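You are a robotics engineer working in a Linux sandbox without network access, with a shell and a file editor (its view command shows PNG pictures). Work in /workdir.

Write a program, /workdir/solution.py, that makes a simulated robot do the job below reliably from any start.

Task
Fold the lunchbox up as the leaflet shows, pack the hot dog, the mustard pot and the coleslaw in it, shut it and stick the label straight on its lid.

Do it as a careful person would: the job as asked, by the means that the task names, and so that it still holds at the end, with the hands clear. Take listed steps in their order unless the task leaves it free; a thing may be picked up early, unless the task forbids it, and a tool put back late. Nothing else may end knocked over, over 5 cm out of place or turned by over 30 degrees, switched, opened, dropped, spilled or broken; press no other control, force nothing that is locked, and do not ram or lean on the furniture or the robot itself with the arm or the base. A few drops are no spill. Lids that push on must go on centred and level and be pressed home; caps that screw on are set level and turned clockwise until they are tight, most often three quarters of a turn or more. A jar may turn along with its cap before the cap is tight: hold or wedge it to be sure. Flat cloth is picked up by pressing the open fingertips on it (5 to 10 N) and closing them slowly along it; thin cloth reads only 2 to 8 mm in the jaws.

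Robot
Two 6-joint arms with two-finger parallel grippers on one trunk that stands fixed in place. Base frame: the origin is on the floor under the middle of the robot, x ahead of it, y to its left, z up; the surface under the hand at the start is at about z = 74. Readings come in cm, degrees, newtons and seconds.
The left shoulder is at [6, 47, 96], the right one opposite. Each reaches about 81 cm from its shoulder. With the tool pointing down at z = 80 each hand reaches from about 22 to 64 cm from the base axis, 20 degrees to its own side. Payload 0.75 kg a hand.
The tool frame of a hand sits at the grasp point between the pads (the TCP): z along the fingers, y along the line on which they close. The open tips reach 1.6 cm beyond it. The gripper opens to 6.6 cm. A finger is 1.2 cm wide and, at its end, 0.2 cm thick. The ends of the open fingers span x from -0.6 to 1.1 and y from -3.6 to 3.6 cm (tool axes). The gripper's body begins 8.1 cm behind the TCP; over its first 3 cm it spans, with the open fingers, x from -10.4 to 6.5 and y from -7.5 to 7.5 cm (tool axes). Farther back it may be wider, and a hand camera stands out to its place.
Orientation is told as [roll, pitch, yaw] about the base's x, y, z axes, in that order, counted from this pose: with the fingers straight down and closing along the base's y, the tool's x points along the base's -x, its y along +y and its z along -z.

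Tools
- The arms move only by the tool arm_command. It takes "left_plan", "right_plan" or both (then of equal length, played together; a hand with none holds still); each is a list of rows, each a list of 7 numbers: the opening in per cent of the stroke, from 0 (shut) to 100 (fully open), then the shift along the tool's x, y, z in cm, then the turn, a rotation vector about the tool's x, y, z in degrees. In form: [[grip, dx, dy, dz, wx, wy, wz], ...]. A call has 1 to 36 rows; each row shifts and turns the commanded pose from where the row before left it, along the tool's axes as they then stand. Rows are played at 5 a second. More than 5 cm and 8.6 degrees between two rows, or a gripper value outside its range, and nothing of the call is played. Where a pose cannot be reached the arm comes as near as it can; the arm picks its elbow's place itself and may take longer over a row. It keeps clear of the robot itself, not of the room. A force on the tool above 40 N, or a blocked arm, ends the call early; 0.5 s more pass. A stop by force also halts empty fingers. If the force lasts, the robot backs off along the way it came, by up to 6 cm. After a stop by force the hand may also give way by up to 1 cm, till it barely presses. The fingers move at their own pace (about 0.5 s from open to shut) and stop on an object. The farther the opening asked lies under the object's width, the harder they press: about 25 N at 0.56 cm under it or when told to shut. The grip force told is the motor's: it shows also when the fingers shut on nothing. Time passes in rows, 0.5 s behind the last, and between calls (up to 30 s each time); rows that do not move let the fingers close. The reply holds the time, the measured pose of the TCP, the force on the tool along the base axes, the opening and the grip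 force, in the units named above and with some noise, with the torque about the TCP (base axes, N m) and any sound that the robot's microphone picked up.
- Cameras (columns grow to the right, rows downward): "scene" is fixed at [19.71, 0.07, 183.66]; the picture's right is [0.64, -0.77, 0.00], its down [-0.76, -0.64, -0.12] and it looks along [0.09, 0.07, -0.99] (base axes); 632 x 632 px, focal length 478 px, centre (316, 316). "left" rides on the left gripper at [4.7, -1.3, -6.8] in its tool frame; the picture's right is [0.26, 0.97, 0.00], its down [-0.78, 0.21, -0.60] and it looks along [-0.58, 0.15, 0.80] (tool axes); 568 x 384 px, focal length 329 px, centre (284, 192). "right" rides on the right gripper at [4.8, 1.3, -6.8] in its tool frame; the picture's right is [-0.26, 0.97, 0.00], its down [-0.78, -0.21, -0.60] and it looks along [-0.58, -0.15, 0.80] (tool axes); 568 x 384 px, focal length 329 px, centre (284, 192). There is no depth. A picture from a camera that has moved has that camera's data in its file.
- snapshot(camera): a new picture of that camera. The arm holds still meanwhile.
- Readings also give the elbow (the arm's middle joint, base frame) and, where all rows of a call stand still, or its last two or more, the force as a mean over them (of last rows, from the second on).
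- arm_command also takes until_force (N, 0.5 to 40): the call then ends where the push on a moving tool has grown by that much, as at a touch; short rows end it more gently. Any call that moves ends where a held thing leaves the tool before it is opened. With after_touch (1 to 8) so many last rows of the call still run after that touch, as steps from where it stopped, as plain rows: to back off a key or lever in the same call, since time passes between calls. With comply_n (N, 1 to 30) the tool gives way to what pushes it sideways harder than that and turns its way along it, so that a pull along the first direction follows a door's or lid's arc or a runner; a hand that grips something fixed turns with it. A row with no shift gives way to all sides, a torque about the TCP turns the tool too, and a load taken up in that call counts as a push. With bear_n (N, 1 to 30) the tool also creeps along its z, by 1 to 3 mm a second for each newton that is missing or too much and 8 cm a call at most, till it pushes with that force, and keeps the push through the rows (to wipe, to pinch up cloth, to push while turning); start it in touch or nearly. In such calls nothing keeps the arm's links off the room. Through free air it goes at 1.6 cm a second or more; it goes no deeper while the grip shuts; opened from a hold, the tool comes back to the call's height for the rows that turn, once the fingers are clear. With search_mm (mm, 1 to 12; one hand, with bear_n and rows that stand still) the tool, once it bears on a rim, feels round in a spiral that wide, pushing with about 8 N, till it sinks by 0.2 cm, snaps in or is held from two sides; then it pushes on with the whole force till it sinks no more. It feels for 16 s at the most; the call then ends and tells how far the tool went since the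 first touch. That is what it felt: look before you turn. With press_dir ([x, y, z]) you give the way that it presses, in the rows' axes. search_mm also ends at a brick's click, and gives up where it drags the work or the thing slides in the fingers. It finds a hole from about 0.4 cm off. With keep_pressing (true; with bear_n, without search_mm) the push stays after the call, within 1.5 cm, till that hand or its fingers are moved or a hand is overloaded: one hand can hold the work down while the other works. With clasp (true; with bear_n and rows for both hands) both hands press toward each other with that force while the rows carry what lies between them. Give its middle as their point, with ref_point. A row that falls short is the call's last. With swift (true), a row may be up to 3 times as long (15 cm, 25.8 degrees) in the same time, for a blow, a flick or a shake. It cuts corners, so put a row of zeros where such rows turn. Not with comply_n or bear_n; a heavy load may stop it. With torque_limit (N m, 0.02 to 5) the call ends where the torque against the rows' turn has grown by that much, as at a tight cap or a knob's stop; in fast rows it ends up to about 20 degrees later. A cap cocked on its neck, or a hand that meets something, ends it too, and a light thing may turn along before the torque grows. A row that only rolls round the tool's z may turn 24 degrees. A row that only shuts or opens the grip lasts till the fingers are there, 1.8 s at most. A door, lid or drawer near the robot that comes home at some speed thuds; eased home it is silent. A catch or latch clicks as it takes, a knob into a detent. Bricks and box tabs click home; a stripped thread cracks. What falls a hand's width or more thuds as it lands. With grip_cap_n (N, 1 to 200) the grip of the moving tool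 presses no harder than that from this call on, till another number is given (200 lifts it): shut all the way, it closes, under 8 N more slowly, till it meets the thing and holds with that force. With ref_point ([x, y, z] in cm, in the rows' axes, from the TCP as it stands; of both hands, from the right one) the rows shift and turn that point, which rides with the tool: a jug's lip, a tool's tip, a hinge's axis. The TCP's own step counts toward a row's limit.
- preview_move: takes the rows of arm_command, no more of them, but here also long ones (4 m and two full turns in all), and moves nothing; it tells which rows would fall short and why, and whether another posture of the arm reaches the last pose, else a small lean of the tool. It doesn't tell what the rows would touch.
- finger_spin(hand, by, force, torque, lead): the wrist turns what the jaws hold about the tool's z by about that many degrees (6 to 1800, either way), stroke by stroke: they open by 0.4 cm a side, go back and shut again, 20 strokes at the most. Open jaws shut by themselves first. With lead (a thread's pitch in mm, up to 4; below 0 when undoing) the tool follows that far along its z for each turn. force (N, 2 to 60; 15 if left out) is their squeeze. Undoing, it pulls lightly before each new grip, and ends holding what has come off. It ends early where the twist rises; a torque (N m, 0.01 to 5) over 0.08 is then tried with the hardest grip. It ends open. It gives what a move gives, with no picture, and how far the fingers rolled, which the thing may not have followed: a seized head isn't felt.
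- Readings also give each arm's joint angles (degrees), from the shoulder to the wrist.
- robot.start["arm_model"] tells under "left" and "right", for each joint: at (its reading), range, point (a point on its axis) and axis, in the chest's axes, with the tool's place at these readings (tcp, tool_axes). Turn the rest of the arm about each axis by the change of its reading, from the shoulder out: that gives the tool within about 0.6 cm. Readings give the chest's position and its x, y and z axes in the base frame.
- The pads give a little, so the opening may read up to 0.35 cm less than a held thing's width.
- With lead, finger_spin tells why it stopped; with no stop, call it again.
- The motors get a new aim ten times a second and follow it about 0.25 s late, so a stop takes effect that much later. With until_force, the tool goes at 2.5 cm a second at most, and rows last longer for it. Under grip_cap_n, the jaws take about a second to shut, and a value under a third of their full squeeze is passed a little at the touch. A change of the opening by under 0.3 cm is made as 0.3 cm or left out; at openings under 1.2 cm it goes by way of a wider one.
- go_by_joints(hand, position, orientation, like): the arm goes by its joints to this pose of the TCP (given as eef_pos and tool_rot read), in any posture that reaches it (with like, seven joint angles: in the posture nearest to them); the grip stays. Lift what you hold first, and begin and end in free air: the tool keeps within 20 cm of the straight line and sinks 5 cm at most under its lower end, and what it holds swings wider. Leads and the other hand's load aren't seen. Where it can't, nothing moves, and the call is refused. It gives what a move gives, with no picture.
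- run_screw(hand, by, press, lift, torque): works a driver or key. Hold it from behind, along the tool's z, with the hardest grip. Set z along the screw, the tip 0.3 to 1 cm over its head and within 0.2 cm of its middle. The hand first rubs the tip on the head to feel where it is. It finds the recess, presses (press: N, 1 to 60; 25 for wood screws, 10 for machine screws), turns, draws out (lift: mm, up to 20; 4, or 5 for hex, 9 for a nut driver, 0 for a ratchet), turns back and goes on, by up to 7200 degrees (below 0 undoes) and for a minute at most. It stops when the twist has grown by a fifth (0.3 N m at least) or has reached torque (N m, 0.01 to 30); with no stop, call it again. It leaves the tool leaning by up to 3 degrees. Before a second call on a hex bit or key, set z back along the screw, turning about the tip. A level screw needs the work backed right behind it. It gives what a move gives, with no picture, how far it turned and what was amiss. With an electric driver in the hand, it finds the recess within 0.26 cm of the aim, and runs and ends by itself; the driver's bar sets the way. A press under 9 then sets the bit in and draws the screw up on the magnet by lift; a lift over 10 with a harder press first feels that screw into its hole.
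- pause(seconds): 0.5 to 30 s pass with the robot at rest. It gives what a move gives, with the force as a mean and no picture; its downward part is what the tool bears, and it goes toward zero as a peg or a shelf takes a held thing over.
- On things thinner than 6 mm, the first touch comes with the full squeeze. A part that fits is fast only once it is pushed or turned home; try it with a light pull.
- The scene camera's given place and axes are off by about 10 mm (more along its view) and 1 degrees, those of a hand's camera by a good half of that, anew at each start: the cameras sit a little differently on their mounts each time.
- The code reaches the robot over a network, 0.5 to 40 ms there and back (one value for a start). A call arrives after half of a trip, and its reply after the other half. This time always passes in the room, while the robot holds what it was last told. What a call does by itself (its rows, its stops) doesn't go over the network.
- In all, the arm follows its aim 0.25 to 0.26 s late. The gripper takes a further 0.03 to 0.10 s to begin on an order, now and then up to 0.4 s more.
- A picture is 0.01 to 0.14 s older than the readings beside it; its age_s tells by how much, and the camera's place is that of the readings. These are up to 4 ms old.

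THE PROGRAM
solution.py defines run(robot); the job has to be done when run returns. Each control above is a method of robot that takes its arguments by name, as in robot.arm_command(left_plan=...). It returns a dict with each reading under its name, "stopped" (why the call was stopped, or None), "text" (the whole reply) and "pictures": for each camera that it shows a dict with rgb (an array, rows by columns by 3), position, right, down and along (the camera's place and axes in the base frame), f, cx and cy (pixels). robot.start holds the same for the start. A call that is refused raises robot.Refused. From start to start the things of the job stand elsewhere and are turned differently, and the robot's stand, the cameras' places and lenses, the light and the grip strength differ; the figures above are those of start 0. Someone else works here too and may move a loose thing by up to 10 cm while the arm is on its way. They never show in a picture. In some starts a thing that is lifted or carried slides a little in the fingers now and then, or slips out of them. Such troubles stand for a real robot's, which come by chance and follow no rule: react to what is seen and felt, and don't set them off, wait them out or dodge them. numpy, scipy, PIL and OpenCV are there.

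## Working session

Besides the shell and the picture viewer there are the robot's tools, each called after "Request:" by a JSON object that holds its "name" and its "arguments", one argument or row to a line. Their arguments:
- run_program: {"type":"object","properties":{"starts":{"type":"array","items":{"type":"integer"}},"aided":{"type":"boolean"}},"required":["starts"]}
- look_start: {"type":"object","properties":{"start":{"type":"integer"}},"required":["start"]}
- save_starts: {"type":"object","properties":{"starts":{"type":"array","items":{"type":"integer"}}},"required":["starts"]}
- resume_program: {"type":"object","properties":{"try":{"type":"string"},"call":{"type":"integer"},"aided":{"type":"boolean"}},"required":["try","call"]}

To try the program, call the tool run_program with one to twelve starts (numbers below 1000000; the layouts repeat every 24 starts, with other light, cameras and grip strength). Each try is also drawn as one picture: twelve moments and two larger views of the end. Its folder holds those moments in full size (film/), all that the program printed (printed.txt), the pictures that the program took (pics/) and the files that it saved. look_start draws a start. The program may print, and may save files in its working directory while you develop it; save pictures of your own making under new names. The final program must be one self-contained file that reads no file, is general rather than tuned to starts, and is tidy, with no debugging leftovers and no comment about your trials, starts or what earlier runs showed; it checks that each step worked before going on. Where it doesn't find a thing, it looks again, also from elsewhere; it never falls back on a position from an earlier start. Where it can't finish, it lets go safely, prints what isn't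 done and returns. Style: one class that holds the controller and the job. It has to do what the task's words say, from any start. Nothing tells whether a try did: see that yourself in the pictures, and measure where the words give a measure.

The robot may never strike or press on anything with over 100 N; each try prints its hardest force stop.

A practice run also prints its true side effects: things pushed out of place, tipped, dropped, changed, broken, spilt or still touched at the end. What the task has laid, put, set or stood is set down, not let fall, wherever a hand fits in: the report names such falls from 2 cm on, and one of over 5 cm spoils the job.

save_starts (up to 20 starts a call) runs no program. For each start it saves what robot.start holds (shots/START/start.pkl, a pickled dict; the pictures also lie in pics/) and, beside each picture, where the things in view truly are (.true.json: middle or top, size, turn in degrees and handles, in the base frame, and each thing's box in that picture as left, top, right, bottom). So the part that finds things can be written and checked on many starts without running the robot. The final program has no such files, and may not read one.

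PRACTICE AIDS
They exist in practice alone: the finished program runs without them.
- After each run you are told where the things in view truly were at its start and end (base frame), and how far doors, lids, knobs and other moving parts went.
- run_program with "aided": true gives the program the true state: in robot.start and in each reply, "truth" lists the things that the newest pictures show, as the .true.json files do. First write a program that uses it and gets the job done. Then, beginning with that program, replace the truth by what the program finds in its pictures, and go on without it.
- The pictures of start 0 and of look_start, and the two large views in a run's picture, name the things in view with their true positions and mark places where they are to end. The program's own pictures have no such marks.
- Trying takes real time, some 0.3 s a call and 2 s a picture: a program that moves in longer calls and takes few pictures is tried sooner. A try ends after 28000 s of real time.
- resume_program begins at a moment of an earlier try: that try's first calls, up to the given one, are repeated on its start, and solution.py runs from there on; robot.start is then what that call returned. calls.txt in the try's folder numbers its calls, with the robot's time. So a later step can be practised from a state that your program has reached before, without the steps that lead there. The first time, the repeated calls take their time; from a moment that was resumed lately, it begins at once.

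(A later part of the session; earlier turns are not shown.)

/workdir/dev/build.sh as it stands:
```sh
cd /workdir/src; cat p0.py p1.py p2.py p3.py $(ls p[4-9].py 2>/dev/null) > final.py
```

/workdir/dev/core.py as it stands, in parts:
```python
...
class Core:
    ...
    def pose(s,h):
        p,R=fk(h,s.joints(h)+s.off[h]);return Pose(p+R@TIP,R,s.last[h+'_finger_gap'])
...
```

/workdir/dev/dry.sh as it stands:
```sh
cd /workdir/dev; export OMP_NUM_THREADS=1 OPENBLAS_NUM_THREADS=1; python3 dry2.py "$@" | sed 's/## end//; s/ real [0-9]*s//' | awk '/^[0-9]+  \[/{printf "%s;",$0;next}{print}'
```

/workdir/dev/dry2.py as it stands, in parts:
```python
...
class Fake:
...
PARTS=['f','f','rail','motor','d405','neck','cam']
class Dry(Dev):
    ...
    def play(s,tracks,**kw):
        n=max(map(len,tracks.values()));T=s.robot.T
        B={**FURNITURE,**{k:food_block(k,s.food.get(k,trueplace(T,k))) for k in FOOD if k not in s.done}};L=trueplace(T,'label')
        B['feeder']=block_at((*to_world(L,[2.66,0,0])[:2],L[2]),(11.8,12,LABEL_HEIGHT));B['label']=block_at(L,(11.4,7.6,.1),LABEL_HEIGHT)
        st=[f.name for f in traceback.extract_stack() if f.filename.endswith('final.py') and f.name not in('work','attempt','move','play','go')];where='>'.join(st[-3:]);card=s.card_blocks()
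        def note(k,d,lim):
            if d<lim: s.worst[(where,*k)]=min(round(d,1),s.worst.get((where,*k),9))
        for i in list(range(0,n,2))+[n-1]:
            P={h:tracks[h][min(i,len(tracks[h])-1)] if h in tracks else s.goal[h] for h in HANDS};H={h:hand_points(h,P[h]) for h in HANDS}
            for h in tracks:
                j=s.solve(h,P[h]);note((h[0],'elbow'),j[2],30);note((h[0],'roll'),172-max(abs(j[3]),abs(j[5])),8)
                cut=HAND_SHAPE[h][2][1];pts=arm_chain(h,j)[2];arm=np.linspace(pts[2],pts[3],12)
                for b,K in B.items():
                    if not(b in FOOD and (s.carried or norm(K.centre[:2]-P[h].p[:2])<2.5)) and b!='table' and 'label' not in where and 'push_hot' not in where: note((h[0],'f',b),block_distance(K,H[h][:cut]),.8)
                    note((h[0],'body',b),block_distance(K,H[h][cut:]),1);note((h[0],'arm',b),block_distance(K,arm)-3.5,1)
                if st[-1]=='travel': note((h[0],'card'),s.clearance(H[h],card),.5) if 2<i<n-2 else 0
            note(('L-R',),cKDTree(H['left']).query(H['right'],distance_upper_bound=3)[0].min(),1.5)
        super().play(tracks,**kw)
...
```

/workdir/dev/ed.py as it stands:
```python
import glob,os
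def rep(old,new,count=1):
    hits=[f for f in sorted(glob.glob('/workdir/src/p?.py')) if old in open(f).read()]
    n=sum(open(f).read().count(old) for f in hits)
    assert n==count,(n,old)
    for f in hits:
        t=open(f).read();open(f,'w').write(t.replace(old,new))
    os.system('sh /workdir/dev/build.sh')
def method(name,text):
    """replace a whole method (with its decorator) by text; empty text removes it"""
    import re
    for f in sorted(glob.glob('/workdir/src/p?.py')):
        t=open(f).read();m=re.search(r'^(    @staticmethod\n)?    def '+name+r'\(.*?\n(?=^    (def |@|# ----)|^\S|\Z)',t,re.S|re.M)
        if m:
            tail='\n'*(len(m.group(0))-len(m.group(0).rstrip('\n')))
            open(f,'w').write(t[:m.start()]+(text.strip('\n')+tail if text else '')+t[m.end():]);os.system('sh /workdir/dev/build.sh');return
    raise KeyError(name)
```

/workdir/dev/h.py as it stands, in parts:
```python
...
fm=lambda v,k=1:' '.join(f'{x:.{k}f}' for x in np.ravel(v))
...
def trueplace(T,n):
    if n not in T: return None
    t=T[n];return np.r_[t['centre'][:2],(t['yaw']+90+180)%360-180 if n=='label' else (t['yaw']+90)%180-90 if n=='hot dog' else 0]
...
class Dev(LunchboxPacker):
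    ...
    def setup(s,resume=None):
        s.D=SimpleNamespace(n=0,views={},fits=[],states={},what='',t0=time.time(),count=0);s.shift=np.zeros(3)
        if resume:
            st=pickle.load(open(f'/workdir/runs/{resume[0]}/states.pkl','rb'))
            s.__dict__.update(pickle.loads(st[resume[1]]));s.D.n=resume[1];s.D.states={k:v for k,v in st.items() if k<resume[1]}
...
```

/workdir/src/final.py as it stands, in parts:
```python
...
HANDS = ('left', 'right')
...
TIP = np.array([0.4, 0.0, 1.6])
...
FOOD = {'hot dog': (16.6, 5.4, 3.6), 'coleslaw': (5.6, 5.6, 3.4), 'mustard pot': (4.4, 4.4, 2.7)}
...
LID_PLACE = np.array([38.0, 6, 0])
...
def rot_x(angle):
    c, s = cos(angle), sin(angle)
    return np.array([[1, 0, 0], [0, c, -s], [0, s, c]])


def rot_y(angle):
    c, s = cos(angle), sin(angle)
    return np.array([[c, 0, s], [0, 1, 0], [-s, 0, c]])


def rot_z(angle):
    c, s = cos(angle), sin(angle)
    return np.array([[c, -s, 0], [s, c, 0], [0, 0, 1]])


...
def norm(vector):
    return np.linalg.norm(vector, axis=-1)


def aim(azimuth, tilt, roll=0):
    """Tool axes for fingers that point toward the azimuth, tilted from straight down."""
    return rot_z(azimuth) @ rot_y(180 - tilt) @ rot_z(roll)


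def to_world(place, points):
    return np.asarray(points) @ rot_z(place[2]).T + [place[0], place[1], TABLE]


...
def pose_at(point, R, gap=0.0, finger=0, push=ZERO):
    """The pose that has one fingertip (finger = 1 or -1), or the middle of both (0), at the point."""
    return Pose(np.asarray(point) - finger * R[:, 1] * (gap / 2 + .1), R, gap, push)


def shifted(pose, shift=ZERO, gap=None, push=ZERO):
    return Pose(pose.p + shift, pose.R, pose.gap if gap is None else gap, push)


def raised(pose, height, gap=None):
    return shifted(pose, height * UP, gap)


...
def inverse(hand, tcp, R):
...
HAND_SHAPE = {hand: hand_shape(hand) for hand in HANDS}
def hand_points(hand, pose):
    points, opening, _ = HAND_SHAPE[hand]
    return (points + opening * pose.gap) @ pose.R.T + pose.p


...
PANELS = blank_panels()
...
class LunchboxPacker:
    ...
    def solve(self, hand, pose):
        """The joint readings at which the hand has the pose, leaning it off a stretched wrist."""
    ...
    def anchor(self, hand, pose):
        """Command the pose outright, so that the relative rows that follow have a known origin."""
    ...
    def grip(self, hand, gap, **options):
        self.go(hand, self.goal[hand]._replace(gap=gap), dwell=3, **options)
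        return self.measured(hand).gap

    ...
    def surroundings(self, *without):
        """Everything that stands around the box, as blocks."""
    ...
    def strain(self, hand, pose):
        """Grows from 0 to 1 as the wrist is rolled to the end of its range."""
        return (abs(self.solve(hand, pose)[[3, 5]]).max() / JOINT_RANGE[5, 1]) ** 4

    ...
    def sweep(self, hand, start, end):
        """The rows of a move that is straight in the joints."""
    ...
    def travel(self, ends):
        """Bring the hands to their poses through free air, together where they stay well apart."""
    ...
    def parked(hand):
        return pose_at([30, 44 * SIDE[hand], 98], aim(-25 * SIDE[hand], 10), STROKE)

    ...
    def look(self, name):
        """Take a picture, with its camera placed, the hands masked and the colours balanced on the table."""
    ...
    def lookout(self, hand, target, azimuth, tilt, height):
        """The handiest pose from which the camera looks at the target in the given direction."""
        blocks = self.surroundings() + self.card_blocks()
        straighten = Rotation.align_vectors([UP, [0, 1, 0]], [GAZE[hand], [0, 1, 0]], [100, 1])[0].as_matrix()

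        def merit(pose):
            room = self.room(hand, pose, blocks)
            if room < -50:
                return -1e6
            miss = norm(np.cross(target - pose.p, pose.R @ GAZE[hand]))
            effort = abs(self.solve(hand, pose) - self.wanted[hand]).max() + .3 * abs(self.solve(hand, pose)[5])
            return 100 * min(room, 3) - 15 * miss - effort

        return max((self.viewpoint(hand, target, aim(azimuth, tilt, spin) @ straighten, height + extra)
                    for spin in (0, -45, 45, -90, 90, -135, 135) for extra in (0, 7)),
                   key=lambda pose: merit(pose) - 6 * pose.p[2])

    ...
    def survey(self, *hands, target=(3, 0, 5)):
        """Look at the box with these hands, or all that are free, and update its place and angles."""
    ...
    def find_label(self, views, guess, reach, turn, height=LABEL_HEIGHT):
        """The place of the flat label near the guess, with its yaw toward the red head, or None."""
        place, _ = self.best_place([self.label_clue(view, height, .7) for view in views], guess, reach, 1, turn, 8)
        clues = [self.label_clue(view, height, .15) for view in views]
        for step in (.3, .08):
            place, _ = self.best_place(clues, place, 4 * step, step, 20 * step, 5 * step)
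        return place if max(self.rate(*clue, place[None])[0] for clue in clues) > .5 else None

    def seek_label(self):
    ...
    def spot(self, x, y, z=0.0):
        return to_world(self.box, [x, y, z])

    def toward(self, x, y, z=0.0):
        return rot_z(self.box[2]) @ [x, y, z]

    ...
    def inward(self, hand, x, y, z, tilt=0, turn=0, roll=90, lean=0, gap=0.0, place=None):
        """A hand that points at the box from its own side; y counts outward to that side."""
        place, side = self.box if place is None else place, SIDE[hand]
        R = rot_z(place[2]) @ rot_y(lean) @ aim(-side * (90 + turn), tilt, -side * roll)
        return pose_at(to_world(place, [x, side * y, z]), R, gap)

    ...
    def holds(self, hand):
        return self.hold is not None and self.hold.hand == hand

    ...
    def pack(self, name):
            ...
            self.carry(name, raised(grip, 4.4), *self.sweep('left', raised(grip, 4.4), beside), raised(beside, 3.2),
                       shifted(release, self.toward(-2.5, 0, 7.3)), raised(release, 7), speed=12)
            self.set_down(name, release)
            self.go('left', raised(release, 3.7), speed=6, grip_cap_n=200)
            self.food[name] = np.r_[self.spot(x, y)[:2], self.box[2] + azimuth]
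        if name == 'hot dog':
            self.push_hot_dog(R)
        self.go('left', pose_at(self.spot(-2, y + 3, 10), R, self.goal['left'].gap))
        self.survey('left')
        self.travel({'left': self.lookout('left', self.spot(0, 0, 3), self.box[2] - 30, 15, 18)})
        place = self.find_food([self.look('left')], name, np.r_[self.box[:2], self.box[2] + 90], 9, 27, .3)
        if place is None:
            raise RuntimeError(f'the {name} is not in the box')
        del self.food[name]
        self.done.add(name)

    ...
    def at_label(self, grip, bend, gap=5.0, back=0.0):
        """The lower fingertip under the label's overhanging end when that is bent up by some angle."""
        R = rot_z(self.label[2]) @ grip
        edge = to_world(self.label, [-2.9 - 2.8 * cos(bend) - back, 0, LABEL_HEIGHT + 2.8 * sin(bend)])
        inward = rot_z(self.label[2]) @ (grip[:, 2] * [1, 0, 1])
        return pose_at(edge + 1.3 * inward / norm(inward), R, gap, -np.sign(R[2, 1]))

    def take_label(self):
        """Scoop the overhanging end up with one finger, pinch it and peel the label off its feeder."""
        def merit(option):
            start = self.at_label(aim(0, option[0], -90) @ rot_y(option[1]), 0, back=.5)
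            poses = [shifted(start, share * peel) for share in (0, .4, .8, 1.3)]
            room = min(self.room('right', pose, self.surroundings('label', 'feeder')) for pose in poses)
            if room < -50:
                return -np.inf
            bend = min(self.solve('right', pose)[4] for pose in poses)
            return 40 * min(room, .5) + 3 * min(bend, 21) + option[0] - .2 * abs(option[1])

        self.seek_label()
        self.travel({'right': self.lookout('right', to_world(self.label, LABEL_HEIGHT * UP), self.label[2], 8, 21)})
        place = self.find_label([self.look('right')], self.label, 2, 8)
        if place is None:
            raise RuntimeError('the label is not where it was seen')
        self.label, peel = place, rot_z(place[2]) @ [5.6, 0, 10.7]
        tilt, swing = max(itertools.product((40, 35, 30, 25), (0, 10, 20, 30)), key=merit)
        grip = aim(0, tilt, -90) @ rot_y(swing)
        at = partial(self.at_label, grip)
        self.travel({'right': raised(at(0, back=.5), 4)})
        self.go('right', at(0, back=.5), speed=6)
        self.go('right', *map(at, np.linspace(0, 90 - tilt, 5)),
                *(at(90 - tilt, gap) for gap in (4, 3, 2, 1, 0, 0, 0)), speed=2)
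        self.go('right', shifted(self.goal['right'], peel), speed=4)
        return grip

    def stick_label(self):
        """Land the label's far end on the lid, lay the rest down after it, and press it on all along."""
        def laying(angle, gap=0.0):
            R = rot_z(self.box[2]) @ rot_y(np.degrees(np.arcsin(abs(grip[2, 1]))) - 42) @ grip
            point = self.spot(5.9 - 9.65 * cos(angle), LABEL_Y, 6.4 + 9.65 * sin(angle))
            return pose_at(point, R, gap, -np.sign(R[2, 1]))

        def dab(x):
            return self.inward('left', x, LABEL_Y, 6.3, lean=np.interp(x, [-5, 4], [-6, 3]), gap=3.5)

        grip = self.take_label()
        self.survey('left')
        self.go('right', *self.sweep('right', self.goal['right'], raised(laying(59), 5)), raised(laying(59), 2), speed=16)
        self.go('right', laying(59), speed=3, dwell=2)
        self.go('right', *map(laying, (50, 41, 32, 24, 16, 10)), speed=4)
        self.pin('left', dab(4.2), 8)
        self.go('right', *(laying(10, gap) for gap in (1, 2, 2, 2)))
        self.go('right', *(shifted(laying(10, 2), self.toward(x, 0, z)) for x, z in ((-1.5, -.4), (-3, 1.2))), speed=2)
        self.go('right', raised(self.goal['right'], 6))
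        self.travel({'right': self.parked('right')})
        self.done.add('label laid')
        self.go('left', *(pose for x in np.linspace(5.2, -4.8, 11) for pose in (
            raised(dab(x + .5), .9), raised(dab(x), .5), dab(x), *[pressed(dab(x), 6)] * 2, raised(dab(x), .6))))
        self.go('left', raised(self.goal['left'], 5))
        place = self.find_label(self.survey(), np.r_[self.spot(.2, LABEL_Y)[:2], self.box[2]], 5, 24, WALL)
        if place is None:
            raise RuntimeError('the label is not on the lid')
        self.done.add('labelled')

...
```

```bash
cd /workdir/dev; python3 - <<'EOF'
from ed import *
rep("(40, 35, 30, 25), (0, 10, 20, 30)","(40, 35, 30, 25), (-12, -24, -36)")
rep("""            miss = norm(np.cross(target - pose.p, pose.R @ GAZE[hand]))
""","""            if self.holds(OTHER[hand]):
                room = min(room, neighbour.query(hand_points(hand, pose))[0].min() - 1)
            miss = norm(np.cross(target - pose.p, pose.R @ GAZE[hand]))
""")
rep("""        straighten = Rotation""","""        neighbour = cKDTree(hand_points(OTHER[hand], self.goal[OTHER[hand]]))
        straighten = Rotation""")
EOF
sh dry.sh 7 12 17 19 4 20 | grep -v '^fold'; cd ..; cat > dev/sum.sh <<'EOF'
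# summary of the newest run group: sum.sh NNN [pattern]
cd /workdir/runs; for d in $1_*; do echo "=== $d"; grep -E "${2:-^##|!!|While|Not done}" $d/out.txt | sed -E 's/\(the readings are from after the stop\)//; s/; the commanded pose.*//; s/^## //; s/ the / /g; s/^ +//' | cut -c1-170 | tr '\n' ';'; echo; done
EOF
```

```text
7  [284] 717s;12  [293] 736s;17  [285] 720s;19 While trying to stick the label on: the right arm would be at the end of a joint | Not done: stick the label on |  [299] 726s
4 While trying to stick the label on: the right arm would be at the end of a joint | Not done: stick the label on |  [316] 835s
20 While trying to stick the label on: the right arm would be at the end of a joint | Not done: stick the label on |  [320] 844s
pack>travel/L-R x6 4:0.3 7:0.3 12:0.3 17:0.3 19:0.3
pack>survey>travel/L-R x6 4:0.4 7:0.4 12:0.4 17:0.4 19:0.4
stick_label>take_label/r/roll x3 17:5.3 12:6.8 7:8.0
let_go>grip/r/f/label x2 4:-0.0 20:-0.0
let_go>travel/r/f/label x2 20:0.4 4:0.5
stick_label>take_label>travel/r/roll x1 20:5.6
```

```bash
cd /workdir/dev; python3 - <<'EOF'
from ed import *
rep("(40, 35, 30, 25), (-12, -24, -36)","(40, 35, 30, 25), (10, 0, -12, -24, -36)")
rep("""            bend = min(self.solve('right', pose)[4] for pose in poses)
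            return 40 * min(room, .5) + 3 * min(bend, 21) + option[0] - .2 * abs(option[1])""",
"""            ease = min(min(self.solve('right', pose)[4], 20) - 20 * self.strain('right', pose) for pose in poses)
            return 40 * min(room, .5) + 2 * ease + option[0] - .2 * abs(option[1] + 12)""")
EOF
cat > t1.py <<'EOF'
from dry2 import *
for n in range(24):
    f=Fake(n);s=Dry(f);s.setup();f.job=s;s.worst={};s.box=LID_PLACE;s.angles={k:90*(k!='floor') for k in PANELS};s.done=set(FOOD)
    sys.stdout=open('/dev/null','w');g=[];old=s.take_label;s.take_label=lambda:(g.append(old()),g[0])[1]
    for h in HANDS: s.anchor(h,s.parked(h))
    try: s.stick_label();e=''
    except ValueError as x: e=x
    sys.stdout=sys.__stdout__;print(n,fm(s.label,0),'tilt',g and fm([np.degrees(np.arcsin(abs(g[0][2,1]))),np.degrees(np.arcsin(g[0][1,2]))],0),e,{'/'.join(k[1:]):float(v) for k,v in s.worst.items()})
EOF
python3 t1.py; grep -B3 -A3 'pack:[0-9]*>travel' /tmp/dry/4/out.txt | head -8
```

```text
0 29 -30 29 tilt 25 -10  {'L-R': 0.4}
1 42 -34 11 tilt 40 -10  {'r/elbow': 9.0, 'L-R': 0.4}
2 35 -29 -36 tilt 40 12  {}
3 34 -27 7 tilt 40 0  {'L-R': 0.7}
4 43 -35 0 tilt 40 -10  {'r/elbow': 9.0, 'L-R': 0.4}
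5 31 -34 -21 tilt 40 0  {'L-R': 0.7}
6 34 -33 -8 tilt 40 0  {'L-R': 0.7}
7 46 -32 24 tilt 25 -10  {'r/elbow': 9.0, 'L-R': 0.4}
8 33 -29 -32 tilt 40 12  {'r/body/stand': 0.9}
9 29 -25 -4 tilt 35 -10  {'L-R': 0.4, 'r/elbow': 9.0}
10 42 -34 6 tilt 40 -10  {'r/elbow': 9.0, 'L-R': 0.4}
11 39 -30 -26 tilt 40 12  {}
12 45 -36 36 tilt 40 -10  {'r/roll': 2.4, 'L-R': 0.4, 'r/elbow': 9.0}
13 34 -29 24 tilt 40 -10  {'r/body/stand': 0.8, 'L-R': 0.4}
14 44 -26 5 tilt 40 0  {'L-R': 0.7}
15 28 -27 -13 tilt 25 -10  {'L-R': 0.4, 'r/elbow': 9.0}
16 36 -30 -33 tilt 40 12  {}
17 44 -36 36 tilt [] the right arm would be at the end of a joint {}
18 24 -29 -1 tilt 40 0  {'L-R': 0.7}
19 43 -36 29 tilt 30 -10  {'L-R': 1.0}
20 37 -28 24 tilt 40 -10  {'r/elbow': 9.0, 'L-R': 0.4}
21 35 -35 16 tilt 40 -10  {'L-R': 0.4}
22 33 -30 -22 tilt 40 12  {'r/body/stand': 0.9}
23 39 -29 19 tilt 40 -10  {'r/elbow': 9.0, 'L-R': 0.4}
  [180] 439.4 pack:1505>push_hot_dog:1520 L(-0.7 -0.0 1.8) e(-0 -0 -0) F(-0 0 1) g0.25
  [181] 440.7 pack:1506 L(-2.0 3.0 10.0) e(0 -0 -0) F(-0 0 1) g0.25
  [182] 443.6 pack:1507>survey:922>travel:593 L(-6.0 12.7 26.0) e(-0 0 0) F(-0 0 1) g6.60
  [183] 445.5 pack:1508>travel:593 L(-3.6 2.2 18.0) e(0 -0 -0) F(-0 0 1) g6.60
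## [183] 446s pack the coleslaw
  [184] 447.6 pack:1491>release_box:1355 R(-6.4 -5.3 11.1) e(0 0 0) F(-0 -0 -0) g4.00
  [185] 450.9 pack:1492>survey:922>travel:593 L(-6.0 12.7 26.0) e(-0 0 0) F(-0 0 1) g6.60 R(-5.5 -12.5 26.0) e(0 0 -0) F(-0 -0 -0) g6.60
--
```

```bash
cd /workdir/dev; python3 - <<'EOF'
from ed import *
rep("""            if self.holds(OTHER[hand]):
                room = min(room, neighbour.query(hand_points(hand, pose))[0].min() - 1)
""","""            room = min(room, neighbour.query(hand_points(hand, pose))[0].min() - 2)
""")
method('take_label','''
    def over_lid(self, grip, angle, gap=0.0):
        """The lower fingertip when the label rises at an angle from its far end on the lid."""
        R = rot_z(self.box[2]) @ rot_y(np.degrees(np.arcsin(abs(grip[2, 1]))) - 42) @ grip
        point = self.spot(5.9 - 9.65 * cos(angle), LABEL_Y, 6.4 + 9.65 * sin(angle))
        return pose_at(point, R, gap, -np.sign(R[2, 1]))

    def take_label(self):
        """Scoop the overhanging end up with one finger, pinch it and peel the label off its feeder."""
        def axes(tilt, swing, roll):
            return rot_y(-tilt) @ rot_x(swing) @ aim(0, 0, roll)

        def merit(option):
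            poses = [shifted(self.at_label(axes(*option), 0, back=.5), share * peel) for share in (0, .4, .8, 1.3)]
            poses += [raised(self.over_lid(axes(*option), 59), 5), self.over_lid(axes(*option), 10)]
            room = min(self.room('right', pose, self.surroundings('label', 'feeder')) for pose in poses)
            if room < -50:
                return -np.inf
            joints = np.array([self.solve('right', pose) for pose in poses])
            ease = min(joints[:, 4].min(), 20) + .5 * min(joints[:, 2].min(), 36) - .03 * np.ptp(joints, axis=0).max()
            strain = max(self.strain('right', pose) for pose in poses)
            return 40 * min(room, .5) + 2 * ease - 20 * strain + option[0] - .2 * abs(option[1])

        self.seek_label()
        self.travel({'right': self.lookout('right', to_world(self.label, LABEL_HEIGHT * UP), self.label[2], 8, 21)})
        place = self.find_label([self.look('right')], self.label, 2, 8)
        if place is None:
            raise RuntimeError('the label is not where it was seen')
        self.label, peel = place, rot_z(place[2]) @ [5.6, 0, 10.7]
        tilt, swing, roll = max(itertools.product((40, 35, 30, 25), (-12, 0, 12, 24, 36), (-90, 90)), key=merit)
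        at = partial(self.at_label, axes(tilt, swing, roll))
        self.travel({'right': raised(at(0, back=.5), 4)})
        self.go('right', at(0, back=.5), speed=6)
        self.go('right', *map(at, np.linspace(0, 90 - tilt, 5)),
                *(at(90 - tilt, gap) for gap in (4, 3, 2, 1, 0, 0, 0)), speed=2)
        self.go('right', shifted(self.goal['right'], peel), speed=4)
        return axes(tilt, swing, roll)
''')
rep('''        def laying(angle, gap=0.0):
            R = rot_z(self.box[2]) @ rot_y(np.degrees(np.arcsin(abs(grip[2, 1]))) - 42) @ grip
            point = self.spot(5.9 - 9.65 * cos(angle), LABEL_Y, 6.4 + 9.65 * sin(angle))
            return pose_at(point, R, gap, -np.sign(R[2, 1]))

''','')
rep("        grip = self.take_label()\n","        laying = partial(self.over_lid, self.take_label())\n")
rep("LABEL_Y, 6.3, lean=np.interp(x, [-5, 4], [-6, 3]), gap=3.5)","LABEL_Y, 6.3, lean=np.interp(x, [-5, 4], [-6, 9]), gap=3.5)")
EOF
python3 t1.py
```

```text
0 29 -30 29 tilt 30 0  {'L-R': 0.7}
1 42 -34 11 tilt 35 0  {'L-R': 0.7}
2 35 -29 -36 tilt 40 0  {'L-R': 0.7}
3 34 -27 7 tilt 40 0  {'L-R': 0.7}
4 43 -35 0 tilt 40 0  {'L-R': 0.7}
5 31 -34 -21 tilt 40 0  {'L-R': 0.7}
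6 34 -33 -8 tilt 40 0  {'L-R': 0.7}
7 46 -32 24 tilt 30 0  {'L-R': 0.7}
8 33 -29 -32 tilt 40 0  {'L-R': 0.7}
9 29 -25 -4 tilt 30 0  {'L-R': 0.7}
10 42 -34 6 tilt 40 0  {'L-R': 0.7}
11 39 -30 -26 tilt 40 0  {'L-R': 0.7}
12 45 -36 36 tilt 25 0  {'L-R': 0.7}
13 34 -29 24 tilt 40 0  {'L-R': 0.7}
14 44 -26 5 tilt 40 0  {'L-R': 0.7}
15 28 -27 -13 tilt 25 0  {'L-R': 0.7}
16 36 -30 -33 tilt 40 0  {'L-R': 0.7}
17 44 -36 36 tilt [] the right arm would be at the end of a joint {}
18 24 -29 -1 tilt 40 0  {'L-R': 0.7}
19 43 -36 29 tilt 25 12  {}
20 37 -28 24 tilt 30 0  {'L-R': 0.7}
21 35 -35 16 tilt 30 0  {'L-R': 0.7}
22 33 -30 -22 tilt 40 0  {'L-R': 0.7}
23 39 -29 19 tilt 40 0  {'L-R': 0.7}
```

```bash
cd /workdir/dev; cat > t2.py <<'EOF'
from dry2 import *
f=Fake(17);s=Dry(f);s.box=LID_PLACE;s.label=trueplace(f.T,'label');peel=rot_z(s.label[2])@[5.6,0,10.7]
for roll in(-90,90):
  for tilt in(40,30):
    for sw in(-24,-12,0,12,24,36):
        g=rot_y(-tilt)@rot_x(sw)@aim(0,0,roll);o=[]
        for P in [shifted(s.at_label(g,0,back=.5),k*peel) for k in(0,.4,1.3)]+[raised(s.over_lid(g,59),5),s.over_lid(g,10)]:
            try:o.append(fm(inverse('right',P.p-P.R@TIP,P.R)[2:],0))
            except ValueError:o.append('-')
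        print(roll,tilt,sw,' | '.join(o))
g=aim(0,40,-90);R=hand_points('right',s.over_lid(g,10))
for roll,tilt,lean in((90,0,0),(90,0,9),(90,0,15),(-90,0,0),(-90,0,10),(0,15,5),(0,30,5)):
    P=s.inward('left',4.2,-2,6.3,tilt,roll=roll,lean=lean,gap=3.5);L=hand_points('left',P);d,i=cKDTree(L).query(R);k=d.argmin()
    try: j=fm(inverse('left',P.p-P.R@TIP,P.R)[2:],0)
    except ValueError: j='-'
    print(roll,tilt,lean,fm(d[k]),PARTS[np.searchsorted(HAND_SHAPE['right'][2],k,'right')],PARTS[np.searchsorted(HAND_SHAPE['left'][2],i[k],'right')],j)
EOF
python3 t2.py
```

```text
-90 40 -24 149 -140 26 44 | 144 -113 19 16 | 126 -49 25 -50 | - | -
-90 40 -12 148 170 16 83 | 143 155 3 99 | 125 -3 20 -101 | 18 -44 96 -20 | 47 -44 80 0
-90 40 0 145 108 21 135 | 139 78 19 169 | 122 34 30 -140 | 54 -42 71 -10 | 68 -48 61 8
-90 40 12 139 82 35 153 | 134 69 36 171 | 117 47 44 -156 | 72 -42 52 -6 | 83 -56 43 17
-90 40 24 131 69 49 159 | 127 63 51 172 | 112 53 59 -164 | 85 -44 33 -4 | 95 -74 27 33
-90 40 36 123 62 62 163 | 119 60 65 172 | 105 55 72 -167 | 94 -49 15 0 | 103 -120 18 76
-90 30 -24 143 -103 19 5 | 137 -70 21 -30 | 119 -36 36 -66 | - | -
-90 30 -12 142 -87 2 -20 | 136 -13 12 -93 | 117 -7 34 -97 | 18 -44 96 -20 | 47 -44 80 0
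-90 30 0 139 62 16 -177 | 133 37 22 -149 | 114 18 40 -124 | 54 -42 71 -10 | 68 -48 61 8
-90 30 12 133 59 32 -180 | 128 47 37 -164 | 110 33 51 -140 | 72 -42 52 -6 | 83 -56 43 17
-90 30 24 126 55 48 179 | 121 50 52 -170 | 105 42 64 -150 | 85 -44 33 -4 | 95 -74 27 33
-90 30 36 119 53 62 178 | 114 51 66 -173 | 98 47 76 -155 | 94 -49 15 0 | 103 -120 18 76
90 40 -24 149 -142 25 -136 | 144 -114 18 -165 | 126 -47 24 127 | - | -
90 40 -12 148 164 15 -94 | 142 135 4 -62 | 125 0 20 76 | 30 -43 92 164 | 51 -44 79 -178
90 40 0 144 105 22 -44 | 138 77 20 -11 | 121 35 31 38 | 58 -42 70 171 | 71 -48 60 -171
90 40 12 138 81 36 -27 | 133 68 37 -9 | 116 47 45 23 | 74 -43 51 174 | 85 -57 42 -162
90 40 24 130 69 49 -21 | 125 63 52 -8 | 110 53 59 16 | 87 -45 32 177 | 96 -77 26 -144
90 40 36 121 61 63 -17 | 117 59 65 -8 | 103 55 73 12 | 96 -51 14 -179 | 104 -124 18 -100
90 30 -24 143 -103 18 -177 | 137 -69 20 148 | 119 -35 36 111 | - | -
90 30 -12 142 -55 1 126 | 135 -8 12 81 | 117 -6 34 80 | 30 -43 92 164 | 51 -44 79 -178
90 30 0 138 61 17 3 | 132 38 23 30 | 114 18 41 54 | 58 -42 70 171 | 71 -48 60 -171
90 30 12 132 58 33 -0 | 126 47 38 15 | 109 33 52 39 | 74 -43 51 174 | 85 -57 42 -162
90 30 24 125 55 48 -2 | 120 50 52 9 | 104 42 64 30 | 87 -45 32 177 | 96 -77 26 -144
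90 30 36 117 52 62 -2 | 113 50 66 6 | 97 47 76 25 | 96 -51 14 -179 | 104 -124 18 -100
90 0 0 3.4 f cam 52 -0 75 -50
90 0 9 5.0 f cam 38 -7 88 -47
90 0 15 6.1 f cam 19 -11 101 -47
-90 0 0 0.4 rail d405 55 -0 74 130
-90 0 10 0.6 rail d405 40 -7 88 133
0 15 5 2.6 rail rail 66 -16 62 51
0 30 5 2.5 rail rail 80 -36 47 70
```

```bash
cd /workdir/dev; sed -i "s/where='>'.join(st\[-3:\])/where='>'.join(st[-3:])+':%d'%[f.lineno for f in traceback.extract_stack() if f.name==st[-1]][-1]/" dry2.py; python3 - <<'EOF'
from ed import *
rep("abs(grip[2, 1]))) - 42)","abs(grip[2, 1]))) - 50)")
rep("axes(*option), 59)","axes(*option), 52)")
rep("laying(59)","laying(52)",3)
rep("(50, 41, 32, 24, 16, 10)","(45, 38, 31, 24, 17, 10)")
EOF
sed -i "s/'\/'.join(k\[1:\])/'\/'.join(k)/" t1.py; python3 t1.py
```

```text
0 29 -30 29 tilt 25 -12  {'stick_label:1662/L-R': 0.4}
1 42 -34 11 tilt 40 -12  {'stick_label:1662/L-R': 0.4}
2 35 -29 -36 tilt 40 0  {}
3 34 -27 7 tilt 40 0  {}
4 43 -35 0 tilt 40 -12  {'stick_label:1662/L-R': 0.4}
5 31 -34 -21 tilt 40 0  {}
6 34 -33 -8 tilt 40 0  {}
7 46 -32 24 tilt 40 -12  {'stick_label:1662/L-R': 1.1}
8 33 -29 -32 tilt 40 0  {}
9 29 -25 -4 tilt 30 0  {}
10 42 -34 6 tilt 40 -12  {'stick_label:1662/L-R': 0.4}
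11 39 -30 -26 tilt 40 0  {}
12 45 -36 36 tilt 40 24  {}
13 34 -29 24 tilt 40 -12  {'stick_label>take_label:1649/r/body/stand': 0.7, 'stick_label>take_label:1650/r/body/stand': 0.7, 'stick_label:1662/L-R': 0.5}
14 44 -26 5 tilt 40 0  {}
15 28 -27 -13 tilt 25 -12  {'stick_label:1662/L-R': 0.5}
16 36 -30 -33 tilt 40 0  {}
17 44 -36 36 tilt 40 24  {}
18 24 -29 -1 tilt 40 0  {}
19 43 -36 29 tilt 40 24  {}
20 37 -28 24 tilt 40 -12  {'stick_label:1662/L-R': 0.5}
21 35 -35 16 tilt 40 -12  {'stick_label:1662/L-R': 0.4}
22 33 -30 -22 tilt 40 0  {}
23 39 -29 19 tilt 40 -12  {'stick_label:1662/L-R': 0.5}
```

```bash
cd /workdir/dev; python3 - <<'EOF'
from ed import *
rep("""        self.survey('left')
        self.go('right', *self.sweep(""","""        self.survey('left')
        self.travel({'left': shifted(dab(0), self.toward(0, 24, 8))})
        self.go('right', *self.sweep(""")
EOF
sh dry.sh 4 0 | grep -v '^fold_back'
```

```text
4  [281] 708s;0  [293] 736s;fold_back>set_back_crease:1277/l/body/table x2 0:0.6 4:0.6
fold_front:1310/l/roll x2 0:4.8 4:4.8
fold_front:1312/l/roll x2 0:5.6 4:5.6
fold_ears>hold_box>release_box:1354/L-R x1 0:1.2
```

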